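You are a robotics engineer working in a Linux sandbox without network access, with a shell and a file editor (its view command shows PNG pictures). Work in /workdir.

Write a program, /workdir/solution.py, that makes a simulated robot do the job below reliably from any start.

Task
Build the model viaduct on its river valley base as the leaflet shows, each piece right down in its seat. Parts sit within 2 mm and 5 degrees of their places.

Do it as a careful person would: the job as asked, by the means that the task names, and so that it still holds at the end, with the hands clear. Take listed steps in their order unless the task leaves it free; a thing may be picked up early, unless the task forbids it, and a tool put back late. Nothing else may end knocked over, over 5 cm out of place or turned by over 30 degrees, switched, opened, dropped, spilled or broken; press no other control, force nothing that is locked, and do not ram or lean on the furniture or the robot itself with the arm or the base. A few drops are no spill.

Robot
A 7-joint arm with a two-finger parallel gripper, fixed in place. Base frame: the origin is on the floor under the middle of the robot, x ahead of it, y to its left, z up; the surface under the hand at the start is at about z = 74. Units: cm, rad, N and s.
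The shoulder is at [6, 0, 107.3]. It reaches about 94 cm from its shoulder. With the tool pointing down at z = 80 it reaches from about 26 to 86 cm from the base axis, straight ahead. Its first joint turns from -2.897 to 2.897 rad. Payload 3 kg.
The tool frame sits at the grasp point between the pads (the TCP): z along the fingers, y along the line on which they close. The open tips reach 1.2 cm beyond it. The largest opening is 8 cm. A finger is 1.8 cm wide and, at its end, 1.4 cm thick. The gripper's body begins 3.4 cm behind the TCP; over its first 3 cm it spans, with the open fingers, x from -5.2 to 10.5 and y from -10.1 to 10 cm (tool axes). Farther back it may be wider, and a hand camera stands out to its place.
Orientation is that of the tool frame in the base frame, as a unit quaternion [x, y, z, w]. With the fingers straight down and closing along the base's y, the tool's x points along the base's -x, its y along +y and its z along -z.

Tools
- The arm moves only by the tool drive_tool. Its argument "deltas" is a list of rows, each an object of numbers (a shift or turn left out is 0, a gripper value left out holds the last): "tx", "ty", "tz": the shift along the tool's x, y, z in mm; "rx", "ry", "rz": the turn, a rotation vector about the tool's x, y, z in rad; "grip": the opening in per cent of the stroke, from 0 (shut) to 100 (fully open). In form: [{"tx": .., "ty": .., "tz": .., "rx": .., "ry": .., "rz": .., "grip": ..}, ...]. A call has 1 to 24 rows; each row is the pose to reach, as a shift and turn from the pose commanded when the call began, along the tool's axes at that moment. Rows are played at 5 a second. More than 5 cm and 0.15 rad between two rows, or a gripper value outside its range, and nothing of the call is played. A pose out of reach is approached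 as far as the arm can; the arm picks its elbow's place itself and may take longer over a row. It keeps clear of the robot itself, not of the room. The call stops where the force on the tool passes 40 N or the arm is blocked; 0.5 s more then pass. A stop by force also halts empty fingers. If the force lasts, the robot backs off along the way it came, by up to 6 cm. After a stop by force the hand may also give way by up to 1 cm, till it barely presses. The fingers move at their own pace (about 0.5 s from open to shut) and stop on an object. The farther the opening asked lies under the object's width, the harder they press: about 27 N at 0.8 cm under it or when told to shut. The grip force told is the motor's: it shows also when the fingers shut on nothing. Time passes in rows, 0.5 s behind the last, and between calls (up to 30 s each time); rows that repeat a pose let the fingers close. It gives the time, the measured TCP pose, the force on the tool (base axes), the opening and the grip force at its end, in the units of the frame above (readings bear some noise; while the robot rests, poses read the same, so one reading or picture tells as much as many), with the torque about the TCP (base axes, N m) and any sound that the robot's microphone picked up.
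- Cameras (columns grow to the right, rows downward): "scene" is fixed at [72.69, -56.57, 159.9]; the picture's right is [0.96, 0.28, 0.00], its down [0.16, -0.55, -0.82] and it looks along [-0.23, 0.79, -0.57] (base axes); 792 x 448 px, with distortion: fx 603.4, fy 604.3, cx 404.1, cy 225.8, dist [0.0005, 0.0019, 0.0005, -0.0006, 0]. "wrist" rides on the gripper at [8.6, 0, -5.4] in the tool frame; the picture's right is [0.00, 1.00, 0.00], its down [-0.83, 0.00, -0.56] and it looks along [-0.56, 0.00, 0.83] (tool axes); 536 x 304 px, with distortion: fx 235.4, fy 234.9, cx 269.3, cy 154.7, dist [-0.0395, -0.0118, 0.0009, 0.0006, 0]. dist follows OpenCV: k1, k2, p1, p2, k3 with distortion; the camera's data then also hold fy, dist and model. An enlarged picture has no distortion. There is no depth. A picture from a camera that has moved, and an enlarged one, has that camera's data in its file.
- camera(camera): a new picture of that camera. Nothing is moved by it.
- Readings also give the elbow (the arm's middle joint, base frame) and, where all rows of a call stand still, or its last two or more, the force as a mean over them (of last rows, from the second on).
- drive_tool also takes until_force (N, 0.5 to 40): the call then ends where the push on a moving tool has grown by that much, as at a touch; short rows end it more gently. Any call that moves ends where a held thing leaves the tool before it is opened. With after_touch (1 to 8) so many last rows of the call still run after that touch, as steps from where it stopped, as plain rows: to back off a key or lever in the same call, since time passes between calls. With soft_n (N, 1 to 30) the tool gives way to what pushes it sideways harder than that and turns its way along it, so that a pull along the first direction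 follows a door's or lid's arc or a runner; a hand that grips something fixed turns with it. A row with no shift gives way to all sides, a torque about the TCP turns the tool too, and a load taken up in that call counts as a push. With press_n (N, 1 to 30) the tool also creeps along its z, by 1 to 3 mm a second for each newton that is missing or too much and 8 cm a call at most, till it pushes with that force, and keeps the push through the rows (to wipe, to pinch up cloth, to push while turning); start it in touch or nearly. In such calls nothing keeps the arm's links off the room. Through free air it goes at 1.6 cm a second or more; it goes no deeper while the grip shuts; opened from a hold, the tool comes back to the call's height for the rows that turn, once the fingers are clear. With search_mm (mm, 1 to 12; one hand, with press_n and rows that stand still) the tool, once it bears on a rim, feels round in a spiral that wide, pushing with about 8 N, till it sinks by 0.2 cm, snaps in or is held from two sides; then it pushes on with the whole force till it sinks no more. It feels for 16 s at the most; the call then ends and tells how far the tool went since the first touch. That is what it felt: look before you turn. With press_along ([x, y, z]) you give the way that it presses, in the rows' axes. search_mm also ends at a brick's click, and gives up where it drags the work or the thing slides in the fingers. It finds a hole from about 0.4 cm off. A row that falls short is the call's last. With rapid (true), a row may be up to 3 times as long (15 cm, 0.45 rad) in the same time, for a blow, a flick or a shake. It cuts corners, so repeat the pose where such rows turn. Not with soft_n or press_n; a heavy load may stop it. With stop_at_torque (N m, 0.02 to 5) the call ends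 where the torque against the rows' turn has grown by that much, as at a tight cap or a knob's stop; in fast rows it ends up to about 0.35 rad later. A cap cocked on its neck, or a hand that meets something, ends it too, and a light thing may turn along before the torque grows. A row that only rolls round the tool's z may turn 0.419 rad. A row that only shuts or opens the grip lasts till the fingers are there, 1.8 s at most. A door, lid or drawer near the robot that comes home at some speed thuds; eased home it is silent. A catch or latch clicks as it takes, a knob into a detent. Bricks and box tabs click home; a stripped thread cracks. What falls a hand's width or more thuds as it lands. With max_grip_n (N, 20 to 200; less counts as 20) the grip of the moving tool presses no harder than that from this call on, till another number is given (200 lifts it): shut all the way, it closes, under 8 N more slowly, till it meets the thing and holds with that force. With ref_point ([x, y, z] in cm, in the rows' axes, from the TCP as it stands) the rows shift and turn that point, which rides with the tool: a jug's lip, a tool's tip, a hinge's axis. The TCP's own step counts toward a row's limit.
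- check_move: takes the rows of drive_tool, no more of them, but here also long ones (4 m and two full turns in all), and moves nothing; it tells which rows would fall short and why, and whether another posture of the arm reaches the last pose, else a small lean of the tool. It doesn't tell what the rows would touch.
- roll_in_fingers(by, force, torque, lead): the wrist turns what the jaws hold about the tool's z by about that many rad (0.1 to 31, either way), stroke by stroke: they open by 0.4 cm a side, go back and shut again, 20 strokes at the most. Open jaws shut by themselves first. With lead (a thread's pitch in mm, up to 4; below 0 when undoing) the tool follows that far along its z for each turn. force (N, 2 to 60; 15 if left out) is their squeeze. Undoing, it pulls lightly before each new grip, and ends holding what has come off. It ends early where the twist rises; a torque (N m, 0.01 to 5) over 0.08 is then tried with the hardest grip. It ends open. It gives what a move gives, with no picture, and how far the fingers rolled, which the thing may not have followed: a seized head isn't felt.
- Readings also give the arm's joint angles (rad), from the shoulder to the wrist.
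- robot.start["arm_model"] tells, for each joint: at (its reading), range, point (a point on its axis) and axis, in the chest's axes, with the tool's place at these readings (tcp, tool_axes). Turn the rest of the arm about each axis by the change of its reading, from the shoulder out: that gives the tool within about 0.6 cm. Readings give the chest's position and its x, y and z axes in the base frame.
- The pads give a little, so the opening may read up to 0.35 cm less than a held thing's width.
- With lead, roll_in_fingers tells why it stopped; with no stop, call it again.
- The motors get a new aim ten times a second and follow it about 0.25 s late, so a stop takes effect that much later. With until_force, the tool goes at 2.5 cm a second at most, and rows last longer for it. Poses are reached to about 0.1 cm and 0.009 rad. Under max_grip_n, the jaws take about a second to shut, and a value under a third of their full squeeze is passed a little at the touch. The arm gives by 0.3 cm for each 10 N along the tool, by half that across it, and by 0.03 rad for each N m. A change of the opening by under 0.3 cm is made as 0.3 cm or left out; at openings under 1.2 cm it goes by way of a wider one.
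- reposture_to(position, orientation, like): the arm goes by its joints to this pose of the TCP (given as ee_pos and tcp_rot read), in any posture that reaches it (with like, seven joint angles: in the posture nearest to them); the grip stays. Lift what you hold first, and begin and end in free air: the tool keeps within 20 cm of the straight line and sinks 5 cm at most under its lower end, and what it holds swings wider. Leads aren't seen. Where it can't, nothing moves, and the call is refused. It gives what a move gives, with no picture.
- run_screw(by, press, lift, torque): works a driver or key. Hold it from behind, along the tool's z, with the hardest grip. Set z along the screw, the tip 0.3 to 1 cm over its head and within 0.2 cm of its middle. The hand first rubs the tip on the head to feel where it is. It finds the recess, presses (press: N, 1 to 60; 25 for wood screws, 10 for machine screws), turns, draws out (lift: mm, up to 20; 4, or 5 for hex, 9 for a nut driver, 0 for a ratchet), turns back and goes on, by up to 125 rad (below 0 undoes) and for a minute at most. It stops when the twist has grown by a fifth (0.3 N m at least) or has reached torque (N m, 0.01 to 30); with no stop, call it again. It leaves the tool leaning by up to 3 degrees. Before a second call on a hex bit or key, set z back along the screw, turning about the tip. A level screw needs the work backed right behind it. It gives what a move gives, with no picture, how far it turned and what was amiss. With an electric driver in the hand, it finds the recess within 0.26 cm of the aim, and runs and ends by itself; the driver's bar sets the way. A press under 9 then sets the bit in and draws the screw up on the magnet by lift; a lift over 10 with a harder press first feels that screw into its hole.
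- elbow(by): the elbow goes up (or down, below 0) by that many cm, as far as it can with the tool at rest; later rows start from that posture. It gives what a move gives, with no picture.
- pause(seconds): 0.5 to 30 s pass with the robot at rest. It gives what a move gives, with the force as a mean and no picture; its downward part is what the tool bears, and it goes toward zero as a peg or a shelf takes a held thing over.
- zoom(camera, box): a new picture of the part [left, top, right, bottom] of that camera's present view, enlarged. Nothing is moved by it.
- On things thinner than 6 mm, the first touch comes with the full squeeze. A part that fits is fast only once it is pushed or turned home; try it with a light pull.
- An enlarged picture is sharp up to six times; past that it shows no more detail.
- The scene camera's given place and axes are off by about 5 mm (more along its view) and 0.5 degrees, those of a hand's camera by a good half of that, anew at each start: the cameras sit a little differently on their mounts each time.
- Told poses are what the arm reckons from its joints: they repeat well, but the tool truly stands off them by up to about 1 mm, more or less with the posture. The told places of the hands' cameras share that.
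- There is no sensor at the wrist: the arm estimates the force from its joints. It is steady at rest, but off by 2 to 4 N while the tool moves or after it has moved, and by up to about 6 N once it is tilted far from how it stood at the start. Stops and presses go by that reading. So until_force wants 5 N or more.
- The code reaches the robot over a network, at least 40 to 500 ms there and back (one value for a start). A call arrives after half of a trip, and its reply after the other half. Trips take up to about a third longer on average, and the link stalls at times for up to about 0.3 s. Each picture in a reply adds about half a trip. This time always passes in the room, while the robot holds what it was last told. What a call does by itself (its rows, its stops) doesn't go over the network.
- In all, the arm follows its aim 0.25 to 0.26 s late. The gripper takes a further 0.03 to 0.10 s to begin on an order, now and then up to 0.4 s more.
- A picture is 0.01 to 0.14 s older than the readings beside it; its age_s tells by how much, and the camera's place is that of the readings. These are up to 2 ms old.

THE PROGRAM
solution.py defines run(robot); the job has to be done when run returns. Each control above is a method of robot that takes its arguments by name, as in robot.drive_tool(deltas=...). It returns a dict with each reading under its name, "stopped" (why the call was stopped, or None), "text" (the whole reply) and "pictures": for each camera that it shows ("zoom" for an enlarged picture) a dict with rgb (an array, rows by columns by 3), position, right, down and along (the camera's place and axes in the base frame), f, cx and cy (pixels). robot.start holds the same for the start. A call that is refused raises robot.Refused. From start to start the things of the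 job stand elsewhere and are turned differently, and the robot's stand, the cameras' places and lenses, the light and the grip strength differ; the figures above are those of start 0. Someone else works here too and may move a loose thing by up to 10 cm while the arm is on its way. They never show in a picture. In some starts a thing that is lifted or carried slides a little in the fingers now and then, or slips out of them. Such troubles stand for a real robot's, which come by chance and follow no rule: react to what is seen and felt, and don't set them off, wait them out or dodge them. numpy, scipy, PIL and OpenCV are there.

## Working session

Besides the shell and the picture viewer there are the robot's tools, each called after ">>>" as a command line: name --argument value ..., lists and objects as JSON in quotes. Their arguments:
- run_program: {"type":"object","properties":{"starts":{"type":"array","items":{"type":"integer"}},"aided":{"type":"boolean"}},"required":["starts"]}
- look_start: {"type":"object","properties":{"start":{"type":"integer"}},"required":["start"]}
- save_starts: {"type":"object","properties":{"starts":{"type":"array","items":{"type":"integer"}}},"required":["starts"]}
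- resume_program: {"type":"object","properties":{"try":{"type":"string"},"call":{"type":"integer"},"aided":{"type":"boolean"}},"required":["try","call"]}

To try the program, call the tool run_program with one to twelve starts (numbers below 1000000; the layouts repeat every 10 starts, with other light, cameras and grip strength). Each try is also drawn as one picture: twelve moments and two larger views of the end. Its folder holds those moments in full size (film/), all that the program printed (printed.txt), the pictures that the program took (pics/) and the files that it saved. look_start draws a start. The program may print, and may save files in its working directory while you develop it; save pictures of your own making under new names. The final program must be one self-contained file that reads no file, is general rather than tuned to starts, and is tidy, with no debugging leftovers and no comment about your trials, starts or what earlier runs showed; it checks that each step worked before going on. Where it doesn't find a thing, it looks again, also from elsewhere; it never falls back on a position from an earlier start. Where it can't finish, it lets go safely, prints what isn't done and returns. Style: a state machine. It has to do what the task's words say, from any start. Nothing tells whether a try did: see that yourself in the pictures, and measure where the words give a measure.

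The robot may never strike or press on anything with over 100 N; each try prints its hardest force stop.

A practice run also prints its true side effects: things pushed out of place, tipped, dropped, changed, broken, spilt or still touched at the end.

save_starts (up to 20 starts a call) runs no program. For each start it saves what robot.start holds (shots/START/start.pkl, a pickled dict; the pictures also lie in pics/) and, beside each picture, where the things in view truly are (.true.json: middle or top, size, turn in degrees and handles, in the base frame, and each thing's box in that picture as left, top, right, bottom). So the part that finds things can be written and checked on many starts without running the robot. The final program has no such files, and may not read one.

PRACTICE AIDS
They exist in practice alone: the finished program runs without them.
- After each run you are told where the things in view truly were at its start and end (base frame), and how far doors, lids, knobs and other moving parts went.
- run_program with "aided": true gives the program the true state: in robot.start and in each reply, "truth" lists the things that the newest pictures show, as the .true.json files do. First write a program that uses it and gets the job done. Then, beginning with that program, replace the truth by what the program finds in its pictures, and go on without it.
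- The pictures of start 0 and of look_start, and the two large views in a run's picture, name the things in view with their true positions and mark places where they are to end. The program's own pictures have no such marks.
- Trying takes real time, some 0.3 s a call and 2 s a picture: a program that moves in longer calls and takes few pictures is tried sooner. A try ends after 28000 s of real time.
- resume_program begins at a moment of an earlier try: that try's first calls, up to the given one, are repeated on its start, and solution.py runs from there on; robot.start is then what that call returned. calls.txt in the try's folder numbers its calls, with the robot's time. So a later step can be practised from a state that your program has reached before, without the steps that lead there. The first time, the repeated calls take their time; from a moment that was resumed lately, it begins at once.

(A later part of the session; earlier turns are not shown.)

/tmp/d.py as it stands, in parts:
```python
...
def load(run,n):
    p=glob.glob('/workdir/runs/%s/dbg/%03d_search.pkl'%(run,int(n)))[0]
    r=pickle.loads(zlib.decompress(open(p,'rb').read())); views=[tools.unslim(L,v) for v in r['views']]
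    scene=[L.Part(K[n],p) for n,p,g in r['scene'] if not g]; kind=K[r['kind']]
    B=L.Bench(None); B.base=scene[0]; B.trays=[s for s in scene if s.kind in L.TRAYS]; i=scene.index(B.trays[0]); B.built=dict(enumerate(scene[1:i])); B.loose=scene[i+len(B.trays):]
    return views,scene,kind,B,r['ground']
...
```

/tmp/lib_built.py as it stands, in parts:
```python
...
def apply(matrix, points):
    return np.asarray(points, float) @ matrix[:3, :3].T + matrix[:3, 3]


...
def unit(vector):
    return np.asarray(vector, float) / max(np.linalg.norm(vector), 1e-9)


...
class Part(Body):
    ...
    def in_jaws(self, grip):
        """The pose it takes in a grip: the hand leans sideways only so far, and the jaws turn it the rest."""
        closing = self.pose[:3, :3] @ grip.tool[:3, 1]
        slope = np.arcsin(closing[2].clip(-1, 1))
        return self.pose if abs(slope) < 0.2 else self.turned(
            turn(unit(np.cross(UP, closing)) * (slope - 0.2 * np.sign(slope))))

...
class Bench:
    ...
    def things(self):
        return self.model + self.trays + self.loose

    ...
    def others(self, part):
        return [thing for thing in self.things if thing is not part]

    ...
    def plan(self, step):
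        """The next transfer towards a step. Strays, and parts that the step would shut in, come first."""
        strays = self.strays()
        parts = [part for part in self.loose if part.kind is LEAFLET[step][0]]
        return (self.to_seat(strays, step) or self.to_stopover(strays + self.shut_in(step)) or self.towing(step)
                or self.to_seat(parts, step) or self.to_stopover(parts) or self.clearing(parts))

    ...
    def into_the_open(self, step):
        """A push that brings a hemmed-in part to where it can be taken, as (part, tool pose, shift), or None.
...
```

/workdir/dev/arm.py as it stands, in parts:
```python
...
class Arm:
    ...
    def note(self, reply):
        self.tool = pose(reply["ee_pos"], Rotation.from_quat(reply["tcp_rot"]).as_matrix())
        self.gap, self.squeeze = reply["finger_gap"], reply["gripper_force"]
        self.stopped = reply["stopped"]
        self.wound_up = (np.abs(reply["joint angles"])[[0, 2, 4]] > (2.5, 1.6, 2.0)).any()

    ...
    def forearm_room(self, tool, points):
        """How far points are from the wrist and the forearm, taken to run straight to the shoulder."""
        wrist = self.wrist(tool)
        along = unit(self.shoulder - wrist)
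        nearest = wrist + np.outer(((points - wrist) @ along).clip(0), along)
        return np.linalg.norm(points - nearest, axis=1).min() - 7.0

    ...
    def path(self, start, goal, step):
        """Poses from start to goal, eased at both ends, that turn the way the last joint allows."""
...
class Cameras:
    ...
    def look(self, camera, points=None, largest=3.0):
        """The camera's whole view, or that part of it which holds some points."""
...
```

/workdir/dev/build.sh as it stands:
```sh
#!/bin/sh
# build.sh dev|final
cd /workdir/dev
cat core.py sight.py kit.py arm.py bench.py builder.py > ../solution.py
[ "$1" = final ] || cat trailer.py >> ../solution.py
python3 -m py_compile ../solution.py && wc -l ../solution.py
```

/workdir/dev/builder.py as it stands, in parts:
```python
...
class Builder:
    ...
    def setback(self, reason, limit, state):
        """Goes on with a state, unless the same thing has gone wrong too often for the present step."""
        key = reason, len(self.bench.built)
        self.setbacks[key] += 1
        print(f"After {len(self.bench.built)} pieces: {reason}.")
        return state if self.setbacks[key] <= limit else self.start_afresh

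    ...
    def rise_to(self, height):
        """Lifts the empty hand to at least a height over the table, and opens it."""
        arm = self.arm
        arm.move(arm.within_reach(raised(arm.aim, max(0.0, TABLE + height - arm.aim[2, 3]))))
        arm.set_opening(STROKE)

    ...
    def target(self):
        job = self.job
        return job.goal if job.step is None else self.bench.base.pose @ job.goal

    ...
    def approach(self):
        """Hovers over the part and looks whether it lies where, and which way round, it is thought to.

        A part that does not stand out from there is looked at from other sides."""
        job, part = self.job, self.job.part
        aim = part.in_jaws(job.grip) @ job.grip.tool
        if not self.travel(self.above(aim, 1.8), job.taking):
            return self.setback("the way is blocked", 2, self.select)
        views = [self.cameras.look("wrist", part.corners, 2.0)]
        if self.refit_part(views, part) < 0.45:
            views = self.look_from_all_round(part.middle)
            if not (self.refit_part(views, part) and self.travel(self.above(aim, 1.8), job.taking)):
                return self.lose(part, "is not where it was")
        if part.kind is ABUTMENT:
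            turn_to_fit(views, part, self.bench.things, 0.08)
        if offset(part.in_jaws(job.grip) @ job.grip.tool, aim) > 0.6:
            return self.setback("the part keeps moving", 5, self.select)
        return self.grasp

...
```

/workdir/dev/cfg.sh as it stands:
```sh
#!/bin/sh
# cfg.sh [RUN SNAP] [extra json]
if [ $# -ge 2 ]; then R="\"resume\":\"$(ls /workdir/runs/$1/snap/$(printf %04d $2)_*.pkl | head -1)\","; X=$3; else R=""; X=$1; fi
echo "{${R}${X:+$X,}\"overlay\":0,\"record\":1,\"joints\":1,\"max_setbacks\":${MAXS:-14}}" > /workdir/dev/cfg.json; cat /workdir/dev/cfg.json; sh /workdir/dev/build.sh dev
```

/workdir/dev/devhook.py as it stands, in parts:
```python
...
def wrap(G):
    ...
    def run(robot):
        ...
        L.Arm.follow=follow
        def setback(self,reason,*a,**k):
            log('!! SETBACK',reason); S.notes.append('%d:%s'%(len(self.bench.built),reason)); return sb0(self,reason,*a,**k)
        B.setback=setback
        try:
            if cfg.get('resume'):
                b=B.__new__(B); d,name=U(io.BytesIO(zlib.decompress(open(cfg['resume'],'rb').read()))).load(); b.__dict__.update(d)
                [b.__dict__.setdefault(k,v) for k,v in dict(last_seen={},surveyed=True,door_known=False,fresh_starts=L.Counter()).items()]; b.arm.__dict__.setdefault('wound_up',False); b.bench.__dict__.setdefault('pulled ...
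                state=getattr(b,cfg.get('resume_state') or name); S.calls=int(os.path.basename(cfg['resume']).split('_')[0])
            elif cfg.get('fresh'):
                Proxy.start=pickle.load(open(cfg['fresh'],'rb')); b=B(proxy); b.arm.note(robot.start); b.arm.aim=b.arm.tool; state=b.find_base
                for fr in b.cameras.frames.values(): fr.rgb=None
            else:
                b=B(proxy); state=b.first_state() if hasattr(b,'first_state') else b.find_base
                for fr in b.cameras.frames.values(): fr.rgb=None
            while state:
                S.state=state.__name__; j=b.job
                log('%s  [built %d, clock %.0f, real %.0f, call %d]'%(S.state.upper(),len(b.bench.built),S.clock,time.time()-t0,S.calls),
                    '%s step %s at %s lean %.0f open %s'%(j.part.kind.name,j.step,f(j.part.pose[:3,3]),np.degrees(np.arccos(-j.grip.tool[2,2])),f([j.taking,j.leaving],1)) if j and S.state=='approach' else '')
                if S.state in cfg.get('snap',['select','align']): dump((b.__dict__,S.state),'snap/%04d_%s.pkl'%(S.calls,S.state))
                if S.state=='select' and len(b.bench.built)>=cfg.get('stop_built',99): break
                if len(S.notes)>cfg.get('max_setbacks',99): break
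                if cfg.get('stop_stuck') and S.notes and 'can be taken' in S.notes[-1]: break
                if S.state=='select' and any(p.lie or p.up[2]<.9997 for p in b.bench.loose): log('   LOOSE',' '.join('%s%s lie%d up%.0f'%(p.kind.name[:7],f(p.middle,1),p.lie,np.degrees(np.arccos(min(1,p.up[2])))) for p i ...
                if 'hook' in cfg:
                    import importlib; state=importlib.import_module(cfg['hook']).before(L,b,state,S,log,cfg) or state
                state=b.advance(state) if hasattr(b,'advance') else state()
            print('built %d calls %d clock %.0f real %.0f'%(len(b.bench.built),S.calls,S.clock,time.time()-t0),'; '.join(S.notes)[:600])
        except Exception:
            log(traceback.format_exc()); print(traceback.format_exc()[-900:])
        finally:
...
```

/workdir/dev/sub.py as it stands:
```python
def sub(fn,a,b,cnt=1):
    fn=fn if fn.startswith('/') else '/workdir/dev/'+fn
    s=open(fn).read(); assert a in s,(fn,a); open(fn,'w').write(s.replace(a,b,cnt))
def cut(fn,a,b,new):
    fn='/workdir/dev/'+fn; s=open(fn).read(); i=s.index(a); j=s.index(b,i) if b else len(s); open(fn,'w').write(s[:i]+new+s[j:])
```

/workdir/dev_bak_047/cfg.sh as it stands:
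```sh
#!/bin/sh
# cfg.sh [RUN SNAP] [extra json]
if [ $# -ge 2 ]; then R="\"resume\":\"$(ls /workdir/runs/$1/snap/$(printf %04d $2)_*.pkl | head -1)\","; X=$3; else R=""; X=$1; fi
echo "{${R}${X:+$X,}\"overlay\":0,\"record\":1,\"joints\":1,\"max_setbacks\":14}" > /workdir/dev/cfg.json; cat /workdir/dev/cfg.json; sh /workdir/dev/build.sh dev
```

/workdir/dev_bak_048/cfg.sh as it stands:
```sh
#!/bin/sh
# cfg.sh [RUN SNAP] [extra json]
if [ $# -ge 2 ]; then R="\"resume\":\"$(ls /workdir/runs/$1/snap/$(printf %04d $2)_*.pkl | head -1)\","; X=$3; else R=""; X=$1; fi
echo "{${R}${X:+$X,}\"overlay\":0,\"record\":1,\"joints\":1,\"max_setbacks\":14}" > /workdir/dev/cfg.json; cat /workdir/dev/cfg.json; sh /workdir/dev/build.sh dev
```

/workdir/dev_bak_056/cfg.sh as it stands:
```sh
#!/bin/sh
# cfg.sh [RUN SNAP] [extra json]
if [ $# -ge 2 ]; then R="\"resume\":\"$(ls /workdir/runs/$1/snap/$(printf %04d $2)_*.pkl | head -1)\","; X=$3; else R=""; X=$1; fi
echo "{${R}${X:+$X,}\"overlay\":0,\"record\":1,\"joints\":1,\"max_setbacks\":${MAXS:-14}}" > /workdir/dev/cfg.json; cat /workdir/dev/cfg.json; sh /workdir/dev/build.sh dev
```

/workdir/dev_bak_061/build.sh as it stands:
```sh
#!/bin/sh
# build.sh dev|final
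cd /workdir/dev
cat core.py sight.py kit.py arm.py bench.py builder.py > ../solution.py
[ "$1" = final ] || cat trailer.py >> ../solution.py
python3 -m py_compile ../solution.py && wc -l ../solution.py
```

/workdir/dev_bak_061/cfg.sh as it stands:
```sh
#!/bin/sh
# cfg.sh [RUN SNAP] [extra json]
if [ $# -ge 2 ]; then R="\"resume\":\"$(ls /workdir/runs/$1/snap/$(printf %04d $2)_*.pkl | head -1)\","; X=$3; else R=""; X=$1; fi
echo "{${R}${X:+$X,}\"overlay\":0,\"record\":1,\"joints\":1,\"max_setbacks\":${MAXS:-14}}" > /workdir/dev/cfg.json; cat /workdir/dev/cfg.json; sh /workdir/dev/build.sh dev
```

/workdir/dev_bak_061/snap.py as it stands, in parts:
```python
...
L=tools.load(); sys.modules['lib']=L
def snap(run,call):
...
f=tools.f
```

```bash
cd /workdir && sed -n 118,132p runs/062_start164/calls.txt && sh dev/cfg.sh '"fresh":"/workdir/shots/164/start.pkl","stop_built":6' && cat dev/arm.py
```

```text
118 256.1 s zoom
119 260.2 s drive_tool
120 261.7 s drive_tool
121 262.2 s zoom
122 263.9 s drive_tool
123 266.5 s drive_tool
124 267.6 s drive_tool
125 269.4 s drive_tool
126 274.2 s drive_tool
127 274.6 s zoom
128 279.9 s drive_tool
129 280.3 s zoom
130 285.2 s drive_tool
131 285.6 s zoom
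132 321.8 s drive_tool
{"fresh":"/workdir/shots/164/start.pkl","stop_built":6,"overlay":0,"record":1,"joints":1,"max_setbacks":14}
2177 ../solution.py


# ---------------------------------------------------------------- the robot

FINGER = Shape([(block(0, 0.72, 1.85, 1.44, -0.95, 1.2), "rubber"),
                (loft((0, 1.0, 2.0, 1.1, -0.9), (0, 1.95, 2.1, 1.4, -3.4)), "metal")])
PALM = Shape([
    (block(0, 0, 4.2, 20.2, -10.5, -3.4), "metal"), (block(-4.1, 0, 2.2, 3.0, -8.2, -4.1), "rubber"),
    (apply(pose((8.6, 0, -5.4), turn((0, -0.6, 0))), block(0, 0, 2.4, 2.4, -2.5, 0)), "rubber"),
    (loft((5.0, 0, 6.0, 1.0, -9.6), (8.5, 0, 1.5, 1.0, -6.5)), "rubber"),
    (extrude([(4.8 * np.cos(a), 4.8 * np.sin(a)) for a in np.arange(8) * np.pi / 4], 2, -27, -10.5), "metal"),
])
FINGER_SKIN, PALM_SKIN = FINGER.skin(0.35), PALM.skin(0.9)
PAD = np.array([(x, 0, z) for x in np.linspace(-0.85, 0.85, 18) for z in np.linspace(-0.9, 1.15, 21)])
PAD_AREA, STROKE = 3.9, 8.0


def finger_poses(gap):
    return [flat_pose(0, gap / 2, 0), flat_pose(0, -gap / 2, 0, np.pi)]


def finger_skin(gap):
    return np.vstack([apply(place, FINGER_SKIN) for place in finger_poses(gap)])


def raised(place, height):
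    return pose(UP * height) @ place


def sinking(tool, width):
    """By how much a hand that is open round a width comes too near to level ground at height zero."""
    return max(room - apply(tool, points)[:, 2].min()
               for room, points in ((0.15, finger_skin(width + 1.8)), (0.75, PALM_SKIN)))


def drawn_clear(kind, tool, width):
    """A tool pose, drawn back just so far that the hand is off a part."""
    part = Body(kind.shape, np.eye(4))
    for _ in range(20):
        lack = max(room - part.distance(apply(tool, points), 0.5).min()
                   for room, points in ((0.05, finger_skin(width + 0.35)), (0.35, PALM_SKIN)))
        if lack <= 0:
            break
        tool = tool @ pose(-UP * (lack + 0.03))
    return tool


def grip_near(kind, clasp, tool):
    """The grip near a tool pose that serves in the most lies with the hand off the part and the ground, or None."""
    low, high = clasp.box.min(axis=0), clasp.box.max(axis=0)
    width = high[clasp.axis] - low[clasp.axis]
    hands = {number: lie @ tool for number, lie in enumerate(kind.lies)}
    backs = {number: max(0.0, sinking(hand, width) / -hand[2, 2]) for number, hand in hands.items()
             if hand[2, 2] < -0.55 and abs(hand[2, 1]) < 0.2}
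    for back in sorted(set(backs.values()), reverse=True):
        drawn = drawn_clear(kind, tool @ pose(-UP * back), width)
        pad = apply(inverse(clasp.frame) @ drawn, PAD)
        area = PAD_AREA * np.mean(((pad > low) & (pad < high)).all(axis=1))
        if area > min(0.8, 0.36 * (high - low).min() ** 2):
            lies = [number for number in backs if backs[number] <= np.linalg.norm((drawn - tool)[:3, 3]) + 0.01]
            cost = 1 / np.sqrt(area) + np.linalg.norm(drawn[:3, 3] - kind.shape.centroid) / 3
            return Grip(drawn, width, cost + 3 * min(1 + hands[number][2, 2] for number in lies), lies)
    return None


@lru_cache(maxsize=None)
def all_round(kind):
    """Grips from all sides of a part. Those that serve in two lies can turn it from one to the other."""
    grips = []
    angles = np.radians(np.add.outer((0, 90, 180, 270), (0, 20, 35, 40, 50, 55, 70))).ravel()
    for clasp in kind.clasps:
        axis, middle, size = clasp.axis, clasp.box.mean(axis=0), np.ptp(clasp.box, axis=0)
        spans = (size / 2 - 0.7).clip(0.35 * (size.max() < 3)) * (np.arange(3) != axis)
        sites = product(*(np.unique(np.linspace(-span, span, 5 if span > 3 else 3)) for span in spans))
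        for site, side, angle in product(sites, SIDES, angles):
            closing = side * np.eye(3)[axis]
            along = turn(closing * angle) @ np.eye(3)[axis - 1]
            tool = pose(middle + site, np.column_stack([np.cross(closing, along), closing, along]))
            grips.append(grip_near(kind, clasp, clasp.frame @ tool))
    return sorted(filter(None, grips), key=lambda grip: grip.cost)


def stopover_plans(kind, lie):
    """Yields (grips, next lie, grips to go on with) for a part in some lie, first what brings it nearest to upright."""
    easiest = sorted(kind.grips, key=lambda grip: grip.cost)[:2]
    if lie == 0:
        yield kind.grips, 0, easiest
    grips, turns = all_round(kind), [0] + [np.inf] * (len(kind.lies) - 1)
    for grip in grips * 3:
        for number in grip.lies:
            turns[number] = min(turns[number], 1 + min(turns[other] for other in grip.lies))
    for goal in np.argsort(turns):
        if turns[goal] < turns[lie] or goal == lie:
            onward = {tuple(grip.tool[:3, :3].round(1).flat): grip for grip in grips[::-1]
                      if goal in grip.lies and min(turns[other] for other in grip.lies) < turns[goal]}
            yield [grip for grip in grips if {lie, goal} <= grip.lies], goal, list(onward.values()) if goal else easiest


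class Arm:
    """Straight moves of the tool, and what the arm can reach. `tool` is the measured pose, `aim` the commanded."""

    WRIST_RANGE = np.radians((-190, 102))

    def __init__(self, robot):
        self.robot = robot
        model = robot.start["arm_model"]
        points, tcp, axis = np.array(model["point"]), np.array(model["tcp"]), np.array(model["axis"][6])
        self.shoulder = points[0] + robot.start["chest position"]
        self.links = np.linalg.norm(points[3] - points[0]), np.linalg.norm(points[4] - points[3])
        self.hand_length = (tcp - points[4]) @ axis
        self.wrist_offset = np.linalg.norm(np.cross(tcp - points[4], axis))
        self.note(robot.start)
        self.aim = self.tool

    def note(self, reply):
        self.tool = pose(reply["ee_pos"], Rotation.from_quat(reply["tcp_rot"]).as_matrix())
        self.gap, self.squeeze = reply["finger_gap"], reply["gripper_force"]
        self.stopped = reply["stopped"]
        self.wound_up = (np.abs(reply["joint angles"])[[0, 2, 4]] > (2.5, 1.6, 2.0)).any()

    def wrist(self, tool):
        inward = unit(apply(inverse(tool), self.shoulder) * (1, 1, 0))
        return apply(tool, inward * self.wrist_offset - UP * self.hand_length)

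    def posture(self, tool):
        """The reach that is left at a tool pose, and about how far the last joint is turned there."""
        x, y, z = apply(inverse(tool), self.shoulder) + UP * self.hand_length
        spare = sum(self.links) - np.hypot(np.hypot(x, y) - self.wrist_offset, z)
        return spare, (-np.arctan2(y, x) + 1.25 * np.pi) % (2 * np.pi) - 1.25 * np.pi

    def forearm_room(self, tool, points):
        """How far points are from the wrist and the forearm, taken to run straight to the shoulder."""
        wrist = self.wrist(tool)
        along = unit(self.shoulder - wrist)
        nearest = wrist + np.outer(((points - wrist) @ along).clip(0), along)
        return np.linalg.norm(points - nearest, axis=1).min() - 7.0

    def bend(self, tool):
        """About how far the hand is bent down from the line of the forearm, with the elbow up."""
        (upper, fore), line = self.links, self.wrist(tool) - self.shoulder
        distance = np.linalg.norm(line)
        corner = np.arccos(np.clip((fore ** 2 + distance ** 2 - upper ** 2) / (2 * fore * distance), -1, 1))
        forearm = np.arcsin(line[2] / distance) - corner - 0.21
        return forearm - np.arctan2(tool[2, 2], tool[:2, 2] @ unit(line[:2]))

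    def strain(self, tool):
        """A cost for working at a tool pose and just over it; infinite where the arm cannot."""
        spare, wrist = self.posture(tool)
        spare = min(spare, self.posture(raised(tool, 5))[0])
        if not (0.7 < spare < 48 and tool[2, 2] < -0.55 and self.WRIST_RANGE[0] < wrist < self.WRIST_RANGE[1]):
            return np.inf
        bend = self.bend(tool)
        cramp = 1.5 * max(0.0, 2.5 - spare) + 4 * max(0.0, 0.7 + tool[2, 2]) + 6 * max(0.0, 0.25 - bend)
        return cramp + 0.25 * wrist ** 2 if bend > -0.3 and self.wrist(tool)[2] > TABLE + 9.5 else np.inf

    def within_reach(self, tool, spare=0.7):
        """The pose itself or, if that is too far out, one drawn towards the shoulder."""
        tool = tool.copy()
        for _ in range(4):
            tool[:2, 3] += unit((self.shoulder - tool[:3, 3])[:2]) * max(0.0, spare - self.posture(tool)[0])
        return tool

    def path(self, start, goal, step):
        """Poses from start to goal, eased at both ends, that turn the way the last joint allows."""
        bearings = [np.arctan2(*(end[:2, 3] - self.shoulder[:2])[::-1]) for end in (start, goal)]
        swing = (bearings[1] - bearings[0] + np.pi) % (2 * np.pi) - np.pi
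        swing -= self.posture(goal)[1] - self.posture(start)[1]
        rest = turn_vector(start[:3, :3].T @ turn(-UP * swing) @ goal[:3, :3])
        direct = turn_vector(start[:3, :3].T @ goal[:3, :3])
        if np.linalg.norm(direct) < 1.0:
            swing, rest = 0.0, direct
        shift = goal[:3, 3] - start[:3, 3]
        count = int(1.3 * max(np.linalg.norm(shift) / step, (abs(swing) + np.linalg.norm(rest)) / 0.13)) + 1
        shares = np.arange(1, count + 1) / count
        shares -= 0.3 * np.sin(2 * np.pi * shares) / (2 * np.pi)
        return [pose(start[:3, 3] + share * shift, turn(UP * swing * share) @ start[:3, :3] @ turn(rest * share))
                for share in shares]

    def way(self, start, goal, clear, slope, spare):
        """A fast path that rises and sinks once, at a slope, so as to keep over the height that `clear` asks of each
        pose. It gives way inwards where it would leave the arm's reach."""
        for step in (4.5, 3.8, 2.8, 1.6):
            path = [start] + self.path(start, goal, step)
            needed, rows = grey_dilation([clear(place) for place in path], 3), np.arange(len(path))
            needed = np.minimum(np.maximum.accumulate(needed), np.maximum.accumulate(needed[::-1])[::-1])
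            heights = (needed - slope * step * np.abs(rows[:, None] - rows)).max(axis=1)
            path = [self.within_reach(raised(place, height - place[2, 3]), spare)
                    for place, height in zip(path, heights)]
            if np.linalg.norm(np.diff(path, axis=0)[:, :3, 3], axis=1).max() < 4.8:
                break
        return self.path(start, path[0], 3.0) + path[1:] + self.path(path[-1], goal, 3.0)

    def follow(self, poses, opening=None, touching=False, **options):
        """Drives through poses. False if the move was cut short."""
        for first in range(0, len(poses), 24):
            rows = []
            for place in poses[first:first + 24]:
                twist = pose_twist(inverse(self.aim) @ place) * (10, 10, 10, 1, 1, 1)
                rows.append(dict(zip(("tx", "ty", "tz", "rx", "ry", "rz"), twist.tolist())))
                if opening is not None:
                    rows[-1]["grip"] = float(np.clip(100 * opening / STROKE, 0, 100))
            self.note(self.robot.drive_tool(deltas=rows, **options))
            if self.stopped or offset(self.tool, place) > 1.0:
                self.aim = self.tool
                return False
            # Single landings scatter, so only a part of each miss is taken to be the arm's bias.
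            self.aim = place if touching else place @ twist_pose(0.4 * pose_twist(inverse(place) @ self.tool))
        return True

    def move(self, goal, step=3.0, opening=None, **options):
        return self.follow(self.path(self.aim, goal, step), opening, **options)

    def slide(self, shift, step=3.0, **options):
        """Moves without touching the orientation, which the arm keeps better than it finds it."""
        return self.move(pose(shift) @ self.aim, step, **options)

    def nudge(self, goal, axis):
        """A fine correction. The arm skips or rounds up tiny steps, so it goes by way of a small roll about an axis."""
        detour = pose(goal[:3, 3] + UP * 0.25, turn(axis * 0.03) @ goal[:3, :3])
        return self.follow(self.path(self.aim, detour, 0.5) + [goal], until_force=8)

    def feel_down(self):
        """Presses straight down. On a rim, the hand feels round in a small spiral till what it holds drops in."""
        self.follow([self.aim] * 2, press_n=10, search_mm=3, press_along=(-self.aim[2, :3]).tolist())
        self.aim = self.tool

    def unwind(self):
        """Goes back to where the arm began, with the elbow straight up, before a joint runs against its limit."""
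        start = self.robot.start
        self.note(self.robot.reposture_to(position=list(start["ee_pos"]), orientation=list(start["tcp_rot"]),
                                          like=np.multiply(start["joint angles"], (1, 1, 0, 1, 0, 1, 1)).tolist()))
        self.aim = self.tool

    def set_opening(self, opening):
        self.follow([self.aim] * 2, opening, touching=True)

    def holds(self, width):
        return width - 0.4 < self.gap < width + 0.3 and self.squeeze > 5


def camera_pose(picture):
    axes = np.column_stack([picture["right"], picture["down"], picture["along"]])
    return pose(picture["position"], Rotation.from_matrix(axes).as_matrix())


class Cameras:
    """Takes undistorted, enlarged pictures, with the cameras' poses corrected as far as they are known."""

    def __init__(self, robot, arm):
        self.robot, self.arm = robot, arm
        self.frames = {name: View(picture["rgb"], picture["f"], (picture["cx"], picture["cy"]), camera_pose(picture))
                       for name, picture in robot.start["pictures"].items()}
        self.mount = inverse(arm.tool) @ self.frames["wrist"].pose
        self.correction = {"wrist": np.eye(4), "scene": np.eye(4)}

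    def correct(self, camera, motion):
        self.correction[camera] = self.correction[camera] @ motion

    def look(self, camera, points=None, largest=3.0):
        """The camera's whole view, or that part of it which holds some points."""
        frame = self.frames[camera]
        if camera == "wrist":
            frame.pose = self.arm.tool @ self.mount
        size = np.array([frame.width, frame.height], float)
        middle, half = size / 2, size / 2
        if points is not None:
            pixels = frame.project(points).clip(0, size)
            low, high = pixels.min(axis=0), pixels.max(axis=0)
            half = size / 2 * np.clip(((high - low + 24) / size).max(), 1 / largest, 1)
            middle = np.clip((low + high) / 2, half, size - half)
        picture = self.robot.zoom(camera=camera, box=np.r_[middle - half, middle + half].tolist())["pictures"]["zoom"]
        told = camera_pose(picture)
        view = View(picture["rgb"], picture["f"], (picture["cx"] - 0.5, picture["cy"] - 0.5),
                    told @ self.correction[camera])
        if camera == "wrist":
            self.arm.tool = told @ inverse(self.mount)
        view.screens = [Body(FINGER, self.arm.tool @ place) for place in finger_poses(self.arm.gap)]
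        return view

    def aimed(self, target, camera_yaw, lean, height):
        """The tool pose, at a height over a point, from which the hand camera looks at that point."""
        tool = pose(rotation=tool_axes(camera_yaw, lean))
        camera = tool @ self.mount
        tool[:3, 3] = target - camera[:3, 3] + camera[:3, 2] * (height + camera[2, 3]) / camera[2, 2]
        return self.arm.within_reach(tool, 2.0)
```

>>> resume_program --try "062_start164" --call 131

```text
start 164: the program ran to its end; ended at 2582 s after 636 calls; force stops 0; side effects: none; picture: runs/064_start164/film.png
truly, at the start (base frame, cm): river valley base middle [45.0, 59.3, 76.2], turned -50.0 degrees; pier footing middle [52.2, 21.7, 76.1], turned -36.0 degrees; viaduct pier middle [59.9, 28.9, 77.6], turned -36.0 degrees; viaduct abutment middle [65.2, 37.4, 81.9], turned -36.0 degrees; pier footing middle [57.3, 18.1, 76.1], turned -36.0 degrees; viaduct pier middle [66.4, 24.2, 77.6], turned -36.0 degrees; viaduct abutment middle [72.6, 32.0, 81.9], turned -36.0 degrees; viaduct arch middle [0.8, 75.9, 77.9], turned -63.0 degrees; viaduct arch middle [10.1, 80.6, 77.9], turned -63.0 degrees; viaduct arch middle [19.3, 85.4, 77.9], turned -63.0 degrees; ballasted track middle [28.1, 43.9, 75.2], turned -49.0 degrees; brick parapet middle [22.8, 57.8, 76.0], turned -49.0 degrees; brick parapet middle [32.0, 47.3, 76.0], turned -49.0 degrees; brick parapet middle [41.2, 36.7, 76.0], turned -49.0 degrees; brick parapet middle [25.5, 60.2, 76.0], turned -49.0 degrees; brick parapet middle [34.7, 49.6, 76.0], turned -49.0 degrees
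truly, at the end (base frame, cm): river valley base middle [45.0, 59.4, 76.2], turned -50.0 degrees; pier footing middle [43.1, 64.8, 76.9], turned -50.0 degrees; viaduct pier middle [50.0, 56.5, 80.6], turned -50.0 degrees; viaduct abutment middle [74.4, 43.4, 76.7], turned -126.0 degrees; pier footing middle [50.0, 56.5, 76.9], turned 130.0 degrees; viaduct pier middle [43.1, 64.8, 80.6], turned -50.0 degrees; viaduct abutment middle [57.6, 47.4, 84.9], turned -50.0 degrees; viaduct arch middle [0.8, 75.9, 77.9], turned -63.0 degrees; viaduct arch middle [10.1, 80.6, 77.9], turned -63.0 degrees; viaduct arch middle [19.3, 85.4, 77.9], turned -63.0 degrees; ballasted track middle [28.1, 43.9, 75.2], turned -49.0 degrees; brick parapet middle [22.8, 57.8, 76.0], turned -49.0 degrees; brick parapet middle [32.0, 47.3, 76.0], turned -49.0 degrees; brick parapet middle [41.2, 36.7, 76.0], turned -49.0 degrees; brick parapet middle [25.5, 60.2, 76.0], turned -49.0 degrees; brick parapet middle [34.7, 49.6, 76.0], turned -49.0 degrees
built 5 calls 636 clock 2582 real 4438 0:the part keeps moving; 0:no pier footing can be taken; 0:the pier is not where it was; 1:the part keeps moving; 1:no pier footing can be taken; 1:the pier footing could not be gripped; 1:the pier is not where it was; 1:the part keeps moving; 1:the pier could not be gripped; 1:the pier could not be gripped; 1:the pier could not be gripped; 1:the pier could not be gripped; 1:the pier could not be gripped; 3:the pier is not where it was; 5:the abutment could not be gripped
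```

```bash
cd /workdir && sh dev/cfg.sh >/dev/null && sh dev/build.sh final && cmp solution.py old/final_062.py && cmp solution.py runs/062_start164/solution.py && echo same; tail -32 runs/064_start164/log.txt | cut -c1-230
```

```text
2170 ../solution.py
same
   L476 abutment q=0.77 d=[0.01 0.00 0.01] r=[-0.3 0.1 -0.1] (0.1s)
INSERT  [built 4, clock 2560, real 4411, call 627] 
   #628 drive n=15 {'until_force': 14.0} -> [58.05 46.90 89.54] yaw130.1 lean0.3 F[0.6 0.2 1.0] gap5.78/22 J[1.5 1.0 -1.1 1.5 0.9 1.2 1.1] STOP stopped in row 15: the force on the tool changed by as much as was asked; the commande
      TEXT clock: 2565.8 | ee_pos: [58.05, 46.9, 89.54] | tcp_rot: [0.422, 0.907, -0.002, -0.002] | contact_force: [0.6, 0.2, 1.0] | wrist_torque: [-0.07, -0.11, 0.26] | finger_gap: 5.78 | gripper_force: 21.9 | joint angles: [1.48
      miss [-0.00 0.09 0.76] [-2 1 2]
RELEASE  [built 4, clock 2566, real 4419, call 628] 
   #629 drive n=2  -> [58.03 46.80 89.55] yaw130.1 lean0.4 F[0.6 0.2 0.6] gap7.59/0 J[1.5 1.0 -1.1 1.5 0.9 1.2 1.1]  
      miss [-0.02 -0.10 0.01] [1 2 -0]
   #630 drive n=6  -> [58.05 46.83 95.25] yaw130.1 lean0.4 F[0.2 -0.6 -0.7] gap7.59/0 J[1.5 0.9 -1.1 1.5 0.9 1.3 1.2]  
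      miss [0.00 -0.07 -0.01] [1 2 -0]
VERIFY  [built 4, clock 2570, real 4423, call 630] 
   L477 abutment q=0.85 d=[-0.06 0.00 -0.05] r=[0.0 -0.1 0.3] (0.1s)
   L478 base q=0.86 d=[0.01 -0.01 0.00] r=[-0.0 0.0 -0.0] (0.0s)
   L479 abutment q=0.74 d=[-0.06 0.02 -0.03] r=[0.0 -0.2 0.4] (0.1s)
SELECT  [built 5, clock 2570, real 4426, call 632] 
   LOOSE abutmen[74.4 43.3 76.7] lie4 up3
APPROACH  [built 5, clock 2570, real 4426, call 632] abutment step None at [67.34 41.21 76.30] lean 110 open [6.8 6.8]
   #633 drive n=22  -> [73.36 42.89 82.78] yaw-163.3 lean18.3 F[1.7 0.2 0.4] gap6.78/0 J[1.1 1.2 -0.8 1.2 0.9 0.7 -0.1]  
      miss [0.05 -0.07 0.06] [-2 -3 -4]
   L480 abutment q=0.80 d=[-0.02 -0.05 -0.03] r=[-0.4 0.4 0.4] (0.0s)
   L481 abutment q=0.83 d=[-0.00 0.00 -0.00] r=[0.0 0.0 0.0] (0.0s)
   L482 abutment q=0.85 d=[-0.00 0.00 -0.00] r=[0.0 0.0 0.0] (0.0s)
   L483 abutment q=0.28 d=[-0.01 -0.00 0.00] r=[0.0 -0.0 0.0] (0.0s)
   L484 abutment q=0.32 d=[-0.00 -0.00 0.00] r=[0.0 -0.0 -0.0] (0.0s)
GRASP  [built 5, clock 2577, real 4432, call 634] 
   #635 drive n=13 {'until_force': 8} -> [73.70 43.26 80.47] yaw-163.4 lean19.6 F[1.7 0.4 -0.2] gap6.78/0 J[1.1 1.2 -0.8 1.2 0.9 0.7 -0.1] STOP stopped in row 10: the arm was blocked (forearm on something outside); the commanded p
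      TEXT clock: 2580.5 | ee_pos: [73.7, 43.26, 80.47] | tcp_rot: [-0.141, 0.975, 0.019, 0.169] | contact_force: [1.7, 0.4, -0.2] | wrist_torque: [-0.29, 0.04, -0.01] | finger_gap: 6.78 | gripper_force: 0.0 | joint angles: [1.089
      miss [0.43 0.26 3.41] [22 -21 -3]
   #636 drive n=2  -> [73.64 43.28 82.36] yaw-163.4 lean19.3 F[0.3 -0.1 -1.0] gap6.78/0 J[1.1 1.2 -0.8 1.2 0.9 0.7 -0.1]  
      miss [-0.06 0.02 -0.22] [-5 4 -1]
!! SETBACK the abutment could not be gripped
LOOK_CLOSER  [built 5, clock 2582, real 4438, call 636] 
```

```bash
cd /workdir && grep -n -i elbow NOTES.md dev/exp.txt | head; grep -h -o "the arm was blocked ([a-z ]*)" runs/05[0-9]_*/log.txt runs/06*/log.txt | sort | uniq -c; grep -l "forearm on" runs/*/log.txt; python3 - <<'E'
import pickle,numpy as np
from scipy.spatial.transform import Rotation as R
s=pickle.load(open('/workdir/shots/164/start.pkl','rb')); m=s['arm_model']; c=np.array(s['chest position'])
def fk(q):
    P=np.array(m['point'],float); A=np.array(m['axis'],float); P=np.vstack([P,m['tcp']])
    for i in range(7):
        r=R.from_rotvec(A[i]*(q[i]-m['at'][i])); P[i+1:]=r.apply(P[i+1:]-P[i])+P[i]
        if i<6: A[i+1:]=r.apply(A[i+1:])
    return P+c
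P=fk([1.089,1.2,-0.8,1.2,0.9,0.7,-0.1]); print(P.round(1))
ab=np.array([57.6,47.4,92.2])
def seg(a,b,p):
    t=np.clip((p-a)@(b-a)/((b-a)@(b-a)),0,1); return np.linalg.norm(a+t*(b-a)-p)
print('elbow-wrist',seg(P[3],P[4],ab),'shoulder-wrist',seg(P[0],P[4],ab))
E
grep -h "J\[" runs/060_start14[0-5]/log.txt | sed 's/.*J\[\([^]]*\)\].*/\1/' | awk '{print $3}' | sort -n | uniq -c | tr '\n' ';'
```

```text
      1 the arm was blocked (forearm on something outside)
runs/064_start164/log.txt
[[  6.   -0.  107.3]
 [  6.   -0.  107.3]
 [ 19.6  26.1 118.8]
 [ 25.9  25.2 113.4]
 [ 59.9  39.5  99.9]
 [ 59.9  39.5  99.9]
 [ 71.7  42.2  93.2]
 [ 75.2  43.3  83.9]]
elbow-wrist 11.311079184638961 shoulder-wrist 11.311079184638961
      1 -1.4;      1 -1.3;      7 -1.2;     12 -1.1;     16 -1.0;     14 -0.9;     10 -0.8;     21 -0.7;     68 -0.6;     94 -0.5;     45 -0.4;     50 -0.3;     43 -0.2;     86 -0.1;     16 -0.0;     38 0.0;    143 0.1;    163 0.2;    126 0.3;    129 0.4;    132 0.5;     41 0.6;     16 0.7;      6 0.8;      1 0.9;
```

```bash
cd /workdir/dev && cat sub.py && python3 - <<'E'
from sub import *
sub('arm.py','''    def unwind(self):
''','''    def raise_elbow(self):
        """The elbow tends to drift aside, which rolls the broad end of the forearm down towards tall things."""
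        self.note(self.robot.elbow(by=20))

    def unwind(self):
''')
sub('builder.py','''            return self.setback("the way is blocked", 2, self.select)
        views = [self.cameras.look("wrist", part.corners, 2.0)]
''','''            return self.setback("the way is blocked", 2, self.select)
        if part.lie or part.failed_grips:
            self.arm.raise_elbow()
        views = [self.cameras.look("wrist", part.corners, 2.0)]
''')
sub('devhook.py','''                if len(S.notes)>cfg.get('max_setbacks',99): break
''','''                if len(S.notes)>cfg.get('max_setbacks',99) or time.time()-t0>cfg.get('max_real',900): break
''')
sub('devhook.py','''                state=getattr(b,cfg.get('resume_state') or name);''','''                if cfg.get('renote'): b.arm.note(robot.start); b.arm.aim=b.arm.tool; b.setbacks.clear(); b.fresh_starts.clear(); b.rise_to(28)
                state=getattr(b,cfg.get('resume_state') or name);''')
E
cd /workdir; ls runs/064_start164/snap | tail -3; MAXS=1 sh dev/cfg.sh 064_start164 632 '"renote":1,"stop_built":6,"max_real":240,"text":1'
```

```text
def sub(fn,a,b,cnt=1):
    fn=fn if fn.startswith('/') else '/workdir/dev/'+fn
    s=open(fn).read(); assert a in s,(fn,a); open(fn,'w').write(s.replace(a,b,cnt))
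def cut(fn,a,b,new):
    fn='/workdir/dev/'+fn; s=open(fn).read(); i=s.index(a); j=s.index(b,i) if b else len(s); open(fn,'w').write(s[:i]+new+s[j:])
0615_select.pkl
0622_align.pkl
0632_select.pkl
{"resume":"/workdir/runs/064_start164/snap/0632_select.pkl","renote":1,"stop_built":6,"max_real":240,"text":1,"overlay":0,"record":1,"joints":1,"max_setbacks":1}
2183 ../solution.py
```

>>> resume_program --try "062_start164" --call 131

```text
start 164: the program ran to its end; ended at 343 s after 22 calls; force stops 0; side effects: none; picture: runs/065_start164/film.png
truly, at the start (base frame, cm): river valley base middle [45.0, 59.3, 76.2], turned -50.0 degrees; pier footing middle [52.2, 21.7, 76.1], turned -36.0 degrees; viaduct pier middle [59.9, 28.9, 77.6], turned -36.0 degrees; viaduct abutment middle [65.2, 37.4, 81.9], turned -36.0 degrees; pier footing middle [57.3, 18.1, 76.1], turned -36.0 degrees; viaduct pier middle [66.4, 24.2, 77.6], turned -36.0 degrees; viaduct abutment middle [72.6, 32.0, 81.9], turned -36.0 degrees; viaduct arch middle [0.8, 75.9, 77.9], turned -63.0 degrees; viaduct arch middle [10.1, 80.6, 77.9], turned -63.0 degrees; viaduct arch middle [19.3, 85.4, 77.9], turned -63.0 degrees; ballasted track middle [28.1, 43.9, 75.2], turned -49.0 degrees; brick parapet middle [22.8, 57.8, 76.0], turned -49.0 degrees; brick parapet middle [32.0, 47.3, 76.0], turned -49.0 degrees; brick parapet middle [41.2, 36.7, 76.0], turned -49.0 degrees; brick parapet middle [25.5, 60.2, 76.0], turned -49.0 degrees; brick parapet middle [34.7, 49.6, 76.0], turned -49.0 degrees
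truly, at the end (base frame, cm): river valley base middle [45.0, 59.4, 76.2], turned -50.0 degrees; pier footing middle [43.1, 64.8, 76.9], turned -50.0 degrees; viaduct pier middle [43.1, 64.8, 80.6], turned -50.0 degrees; viaduct abutment middle [74.4, 43.4, 76.7], turned -126.0 degrees; pier footing middle [50.0, 56.5, 76.9], turned -50.0 degrees; viaduct pier middle [50.0, 56.5, 80.6], turned -50.0 degrees; viaduct abutment middle [57.7, 47.4, 84.9], turned -50.0 degrees; viaduct arch middle [0.8, 75.9, 77.9], turned -63.0 degrees; viaduct arch middle [10.1, 80.6, 77.9], turned -63.0 degrees; viaduct arch middle [19.3, 85.4, 77.9], turned -63.0 degrees; ballasted track middle [28.1, 43.9, 75.2], turned -49.0 degrees; brick parapet middle [22.8, 57.8, 76.0], turned -49.0 degrees; brick parapet middle [32.0, 47.3, 76.0], turned -49.0 degrees; brick parapet middle [41.2, 36.7, 76.0], turned -49.0 degrees; brick parapet middle [25.5, 60.2, 76.0], turned -49.0 degrees; brick parapet middle [34.7, 49.6, 76.0], turned -49.0 degrees
built 5 calls 652 clock 343 real 78 5:the abutment could not be gripped; 5:the abutment could not be gripped
```

```bash
cd /workdir && grep -E "APPROACH|GRASP|elbow n|STOP|SETBACK" -A1 runs/065_start164/log.txt | grep -v "^--" | cut -c1-330 | head -40; ls runs/065_start164/film
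```

```text
APPROACH  [built 5, clock 289, real 6, call 632] abutment step None at [67.34 41.21 76.30] lean 110 open [6.8 6.8]
   #633 drive n=24  -> [72.98 41.80 102.03] yaw-131.1 lean14.5 F[0.5 0.6 0.2] gap6.80/0 J[0.4 0.7 0.2 1.3 -0.1 0.9 -0.3]  
   #635 elbow n=0 {'by': 20} -> [73.28 43.01 82.71] yaw-163.1 lean18.1 F[-0.1 -0.3 1.5] gap6.80/0 J[0.6 1.0 -0.0 1.3 -0.2 0.6 0.4]  
      TEXT clock: 302.9 | ee_pos: [73.28, 43.01, 82.71] | tcp_rot: [-0.143, 0.977, 0.009, 0.157] | contact_force: [-0.1, -0.3, 1.5] | wrist_torque: [-0.09, -0.12, 0.09] | finger_gap: 6.8 | gripper_force: 0.0 | joint angles: [0.602, 0.972, -0.031, 1.293, -0.169, 0.59, 0.428] | elbow: [31
GRASP  [built 5, clock 303, real 25, call 636] 
   #637 drive n=13 {'until_force': 8} -> [73.70 43.42 81.37] yaw-163.4 lean19.3 F[-1.1 -1.1 -0.3] gap6.80/0 J[0.6 1.0 -0.0 1.3 -0.2 0.6 0.4] STOP stopped in row 9: the arm was blocked (forearm on something outside); the commanded pose is now the measured one 
      TEXT clock: 306.4 | ee_pos: [73.7, 43.42, 81.37] | tcp_rot: [-0.141, 0.976, 0.015, 0.167] | contact_force: [-1.1, -1.1, -0.3] | wrist_torque: [-0.11, -0.37, 0.01] | finger_gap: 6.8 | gripper_force: 0.1 | joint angles: [0.604, 1.012, -0.033, 1.267, -0.169, 0.552, 0.435] | elbow: [3
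!! SETBACK the abutment could not be gripped
LOOK_CLOSER  [built 5, clock 308, real 32, call 638] 
APPROACH  [built 5, clock 326, real 57, call 646] abutment step None at [67.35 41.16 76.27] lean 110 open [6.8 6.8]
   #647 drive n=24  -> [73.49 41.57 96.00] yaw-131.1 lean14.4 F[0.3 -1.5 -0.2] gap6.80/0 J[0.4 0.8 0.2 1.3 -0.1 0.8 -0.3]  
   #649 elbow n=0 {'by': 20} -> [73.11 42.88 82.65] yaw-162.6 lean18.0 F[-0.6 1.5 -0.1] gap6.80/0 J[0.6 1.0 -0.1 1.3 -0.1 0.6 0.4]  
      TEXT clock: 338.1 | ee_pos: [73.11, 42.88, 82.65] | tcp_rot: [-0.147, 0.977, 0.009, 0.156] | contact_force: [-0.6, 1.5, -0.1] | wrist_torque: [-0.15, -0.25, -0.05] | finger_gap: 6.8 | gripper_force: 0.0 | joint angles: [0.618, 0.967, -0.051, 1.309, -0.138, 0.579, 0.4] | elbow: [31
GRASP  [built 5, clock 338, real 72, call 650] 
   #651 drive n=13 {'until_force': 8} -> [73.37 43.31 81.27] yaw-163.4 lean19.1 F[-0.6 -0.6 -0.7] gap6.80/0 J[0.6 1.0 -0.1 1.3 -0.1 0.5 0.4] STOP stopped in row 8: the arm was blocked (forearm on something outside); the commanded pose is now the measured one 
      TEXT clock: 341.5 | ee_pos: [73.37, 43.31, 81.27] | tcp_rot: [-0.141, 0.976, 0.016, 0.165] | contact_force: [-0.6, -0.6, -0.7] | wrist_torque: [-0.01, -0.27, -0.03] | finger_gap: 6.8 | gripper_force: 0.1 | joint angles: [0.621, 1.005, -0.056, 1.286, -0.136, 0.545, 0.419] | elbow: 
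!! SETBACK the abutment could not be gripped
LOOK_CLOSER  [built 5, clock 343, real 78, call 652] 
00_285s.png
01_285s.png
02_302s.png
03_302s.png
04_302s.png
05_320s.png
06_320s.png
07_338s.png
08_338s.png
09_338s.png
10_343s.png
11_343s.png
```

```bash
cd /workdir && python3 - <<'E'
import pickle,numpy as np,cv2
from scipy.spatial.transform import Rotation as R
s=pickle.load(open('/workdir/shots/164/start.pkl','rb')); m=s['arm_model']; c=np.array(s['chest position'])
def fk(q):
    P=np.array(m['point'],float); A=np.array(m['axis'],float); P=np.vstack([P,m['tcp']])
    for i in range(7):
        r=R.from_rotvec(A[i]*(q[i]-m['at'][i])); P[i+1:]=r.apply(P[i+1:]-P[i])+P[i]
        if i<6: A[i+1:]=r.apply(A[i+1:])
    return P+c,A
P,A=fk([0.604,1.012,-0.033,1.267,-0.169,0.552,0.435]); print(P.round(1)); print(A[4].round(2),A[5].round(2))
r=R.from_euler('z',-50,degrees=True)
for x in (-1.7,1.7):
  for y in (-2.85,2.85):
    p=np.array([57.7,47.4,92.2])+r.apply([0.6+x,y,0])
    d=p-P[4]; print(p.round(1),'fore %.1f side %.1f third %.1f'%(d@A[4],d@A[5],d@np.cross(A[4],A[5])),'dist %.1f'%np.linalg.norm(d))
a=cv2.imread('runs/065_start164/film/02_302s.png'); b=cv2.imread('runs/065_start164/film/07_338s.png')
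cv2.imwrite('/tmp/w.png',np.hstack([a,b]))
E
```

```text
[[  6.   -0.  107.3]
 [  6.   -0.  107.3]
 [ 28.1  15.2 124.1]
 [ 31.8  17.5 117.1]
 [ 60.9  36.1  98.4]
 [ 60.9  36.1  98.4]
 [ 70.5  42.7  90.9]
 [ 73.7  43.4  81.4]]
[ 0.64  0.41 -0.65] [-0.63  0.76 -0.16]
[54.8 46.4 92.2] fore 4.3 side 12.6 third -1.9 dist 13.4
[59.2 50.1 92.2] fore 8.6 side 12.6 third 1.8 dist 15.3
[57.  43.8 92.2] fore 4.6 side 9.2 third -2.3 dist 10.6
[61.4 47.5 92.2] fore 8.9 side 9.2 third 1.4 dist 12.9
```

View /tmp/w.png

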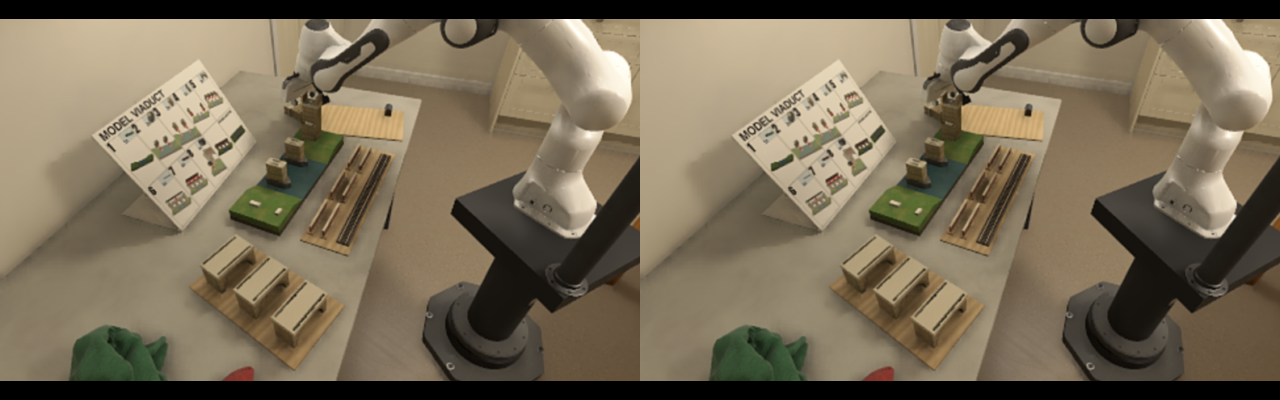

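```bash
cd /workdir && cp dev_bak_061/arm.py dev_bak_061/builder.py dev/ && cd dev && python3 - <<'E'
from sub import *
cut('arm.py','    def forearm_room','    def bend','''    def forearm_room(self, tool, points):
        """How far points are from the forearm, taken to run straight to the shoulder, and from its end at the wrist,
        which stands out to the left."""
        wrist = self.wrist(tool)
        along, points, rooms = unit(self.shoulder - wrist), points - wrist, []
        for axis, length, radius in ((along, np.inf, 7.0), (unit(np.cross(tool[:3, 2], along)), 9.0, 5.3)):
            nearest = np.outer((points @ axis).clip(0, length), axis)
            rooms.append(np.linalg.norm(points - nearest, axis=1).min() - radius)
        return min(rooms)

''')
E
cd /workdir; sh dev/cfg.sh >/dev/null; cat dev/snap.py; cd dev; timeout 280 python3 - <<'E'
from snap import *
import glob,os,time,numpy as np,collections
def new(arm,tool,pts):
    w=arm.wrist(tool); al=L.unit(arm.shoulder-w); ax=L.unit(np.cross(tool[:3,2],al)); p=pts-w
    return np.linalg.norm(p-np.outer((p@ax).clip(0,9),ax),axis=1).min()-5.3
worst=collections.defaultdict(lambda:99)
for d in sorted(glob.glob('/workdir/runs/060_start*')+glob.glob('/workdir/runs/057_start*')):
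    for fn in sorted(glob.glob(d+'/snap/*_align.pkl')):
        b=snap(os.path.basename(d),int(os.path.basename(fn)[:4]))
        j=b.job
        if j is None or j.step is None: continue
        pts=np.vstack([x.corners for x in b.bench.others(j.part)])
        for nm,t in (('take',j.origin@j.grip.tool),('leave',b.target()@j.grip.tool)):
            k=(j.part.kind.name,nm); worst[k]=min(worst[k],new(b.arm,t,pts))
for k,v in worst.items(): print(k,round(v,1))
b=snap('064_start164',632); t=time.time(); j=b.bench.plan(5); print(time.time()-t, j and (f(j.part.in_jaws(j.grip)@j.grip.tool),j.grip.lies,j.grip.width,b.arm.forearm_room(j.part.in_jaws(j.grip)@j.grip.tool,np.vstack([x.corners for x in b.bench.others(j.part)]))))
if not j: print(b.bench.into_the_open(5))
E
```

```text
"""load a snapshot offline"""
import sys,io,zlib,pickle,glob,types
sys.path.insert(0,'/workdir/dev')
import tools,numpy as np
L=tools.load(); sys.modules['lib']=L
def snap(run,call):
    G=L.__dict__; statics={}
    for k in [v for v in G.values() if isinstance(v,L.Kind)]+list(L.TRAYS):
        statics['k'+k.name]=k; statics['s'+k.name]=k.shape
        for i,g in enumerate(k.grips): statics['g%s%d'%(k.name,i)]=g
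    statics.update(top=L.TOP,finger=L.FINGER,palm=L.PALM,robot=None)
    for k,v in G.items():
        if isinstance(v,type) and v.__module__==L.Kind.__module__: statics['c'+k]=v
    class U(pickle.Unpickler):
        def persistent_load(s,k): return statics[k]
    path=glob.glob('/workdir/runs/%s/snap/%04d_*'%(run,call))[0]
    b=L.Builder.__new__(L.Builder); d,name=U(io.BytesIO(zlib.decompress(open(path,'rb').read()))).load(); b.__dict__.update(d)
    b.bench.__dict__.setdefault('pulled',False); b.bench.__dict__.setdefault('no_room',[])
    [p.__dict__.setdefault(k,v) for p in b.bench.things for k,v in dict(stopovers=0,tries=0,failed_grips=L.Counter()).items()]
    return b
f=tools.f
('pier footing', 'take') 14.1
('pier footing', 'leave') 12.8
('pier', 'take') 8.9
('pier', 'leave') 14.8
('abutment', 'take') 9.4
('abutment', 'leave') 18.7
('arch', 'take') 6.8
('arch', 'leave') 12.5
('track', 'take') 17.4
('track', 'leave') 15.8
('parapet', 'take') 15.1
('parapet', 'leave') 16.2
('hut', 'take') 14.6
('hut', 'leave') 13.5
2.767371416091919 ('[-0.80 -0.28 0.53 72.43 -0.25 0.96 0.12 42.72 -0.55 -0.04 -0.84 77.44 0.00 0.00 0.00 1.00]', {4}, np.float64(5.0), np.float64(1.0475694464574374))
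```

```bash
cd /workdir; MAXS=2 sh dev/cfg.sh 064_start164 632 '"renote":1,"stop_built":6,"max_real":330'
```

```text
{"resume":"/workdir/runs/064_start164/snap/0632_select.pkl","renote":1,"stop_built":6,"max_real":330,"overlay":0,"record":1,"joints":1,"max_setbacks":2}
2180 ../solution.py
```

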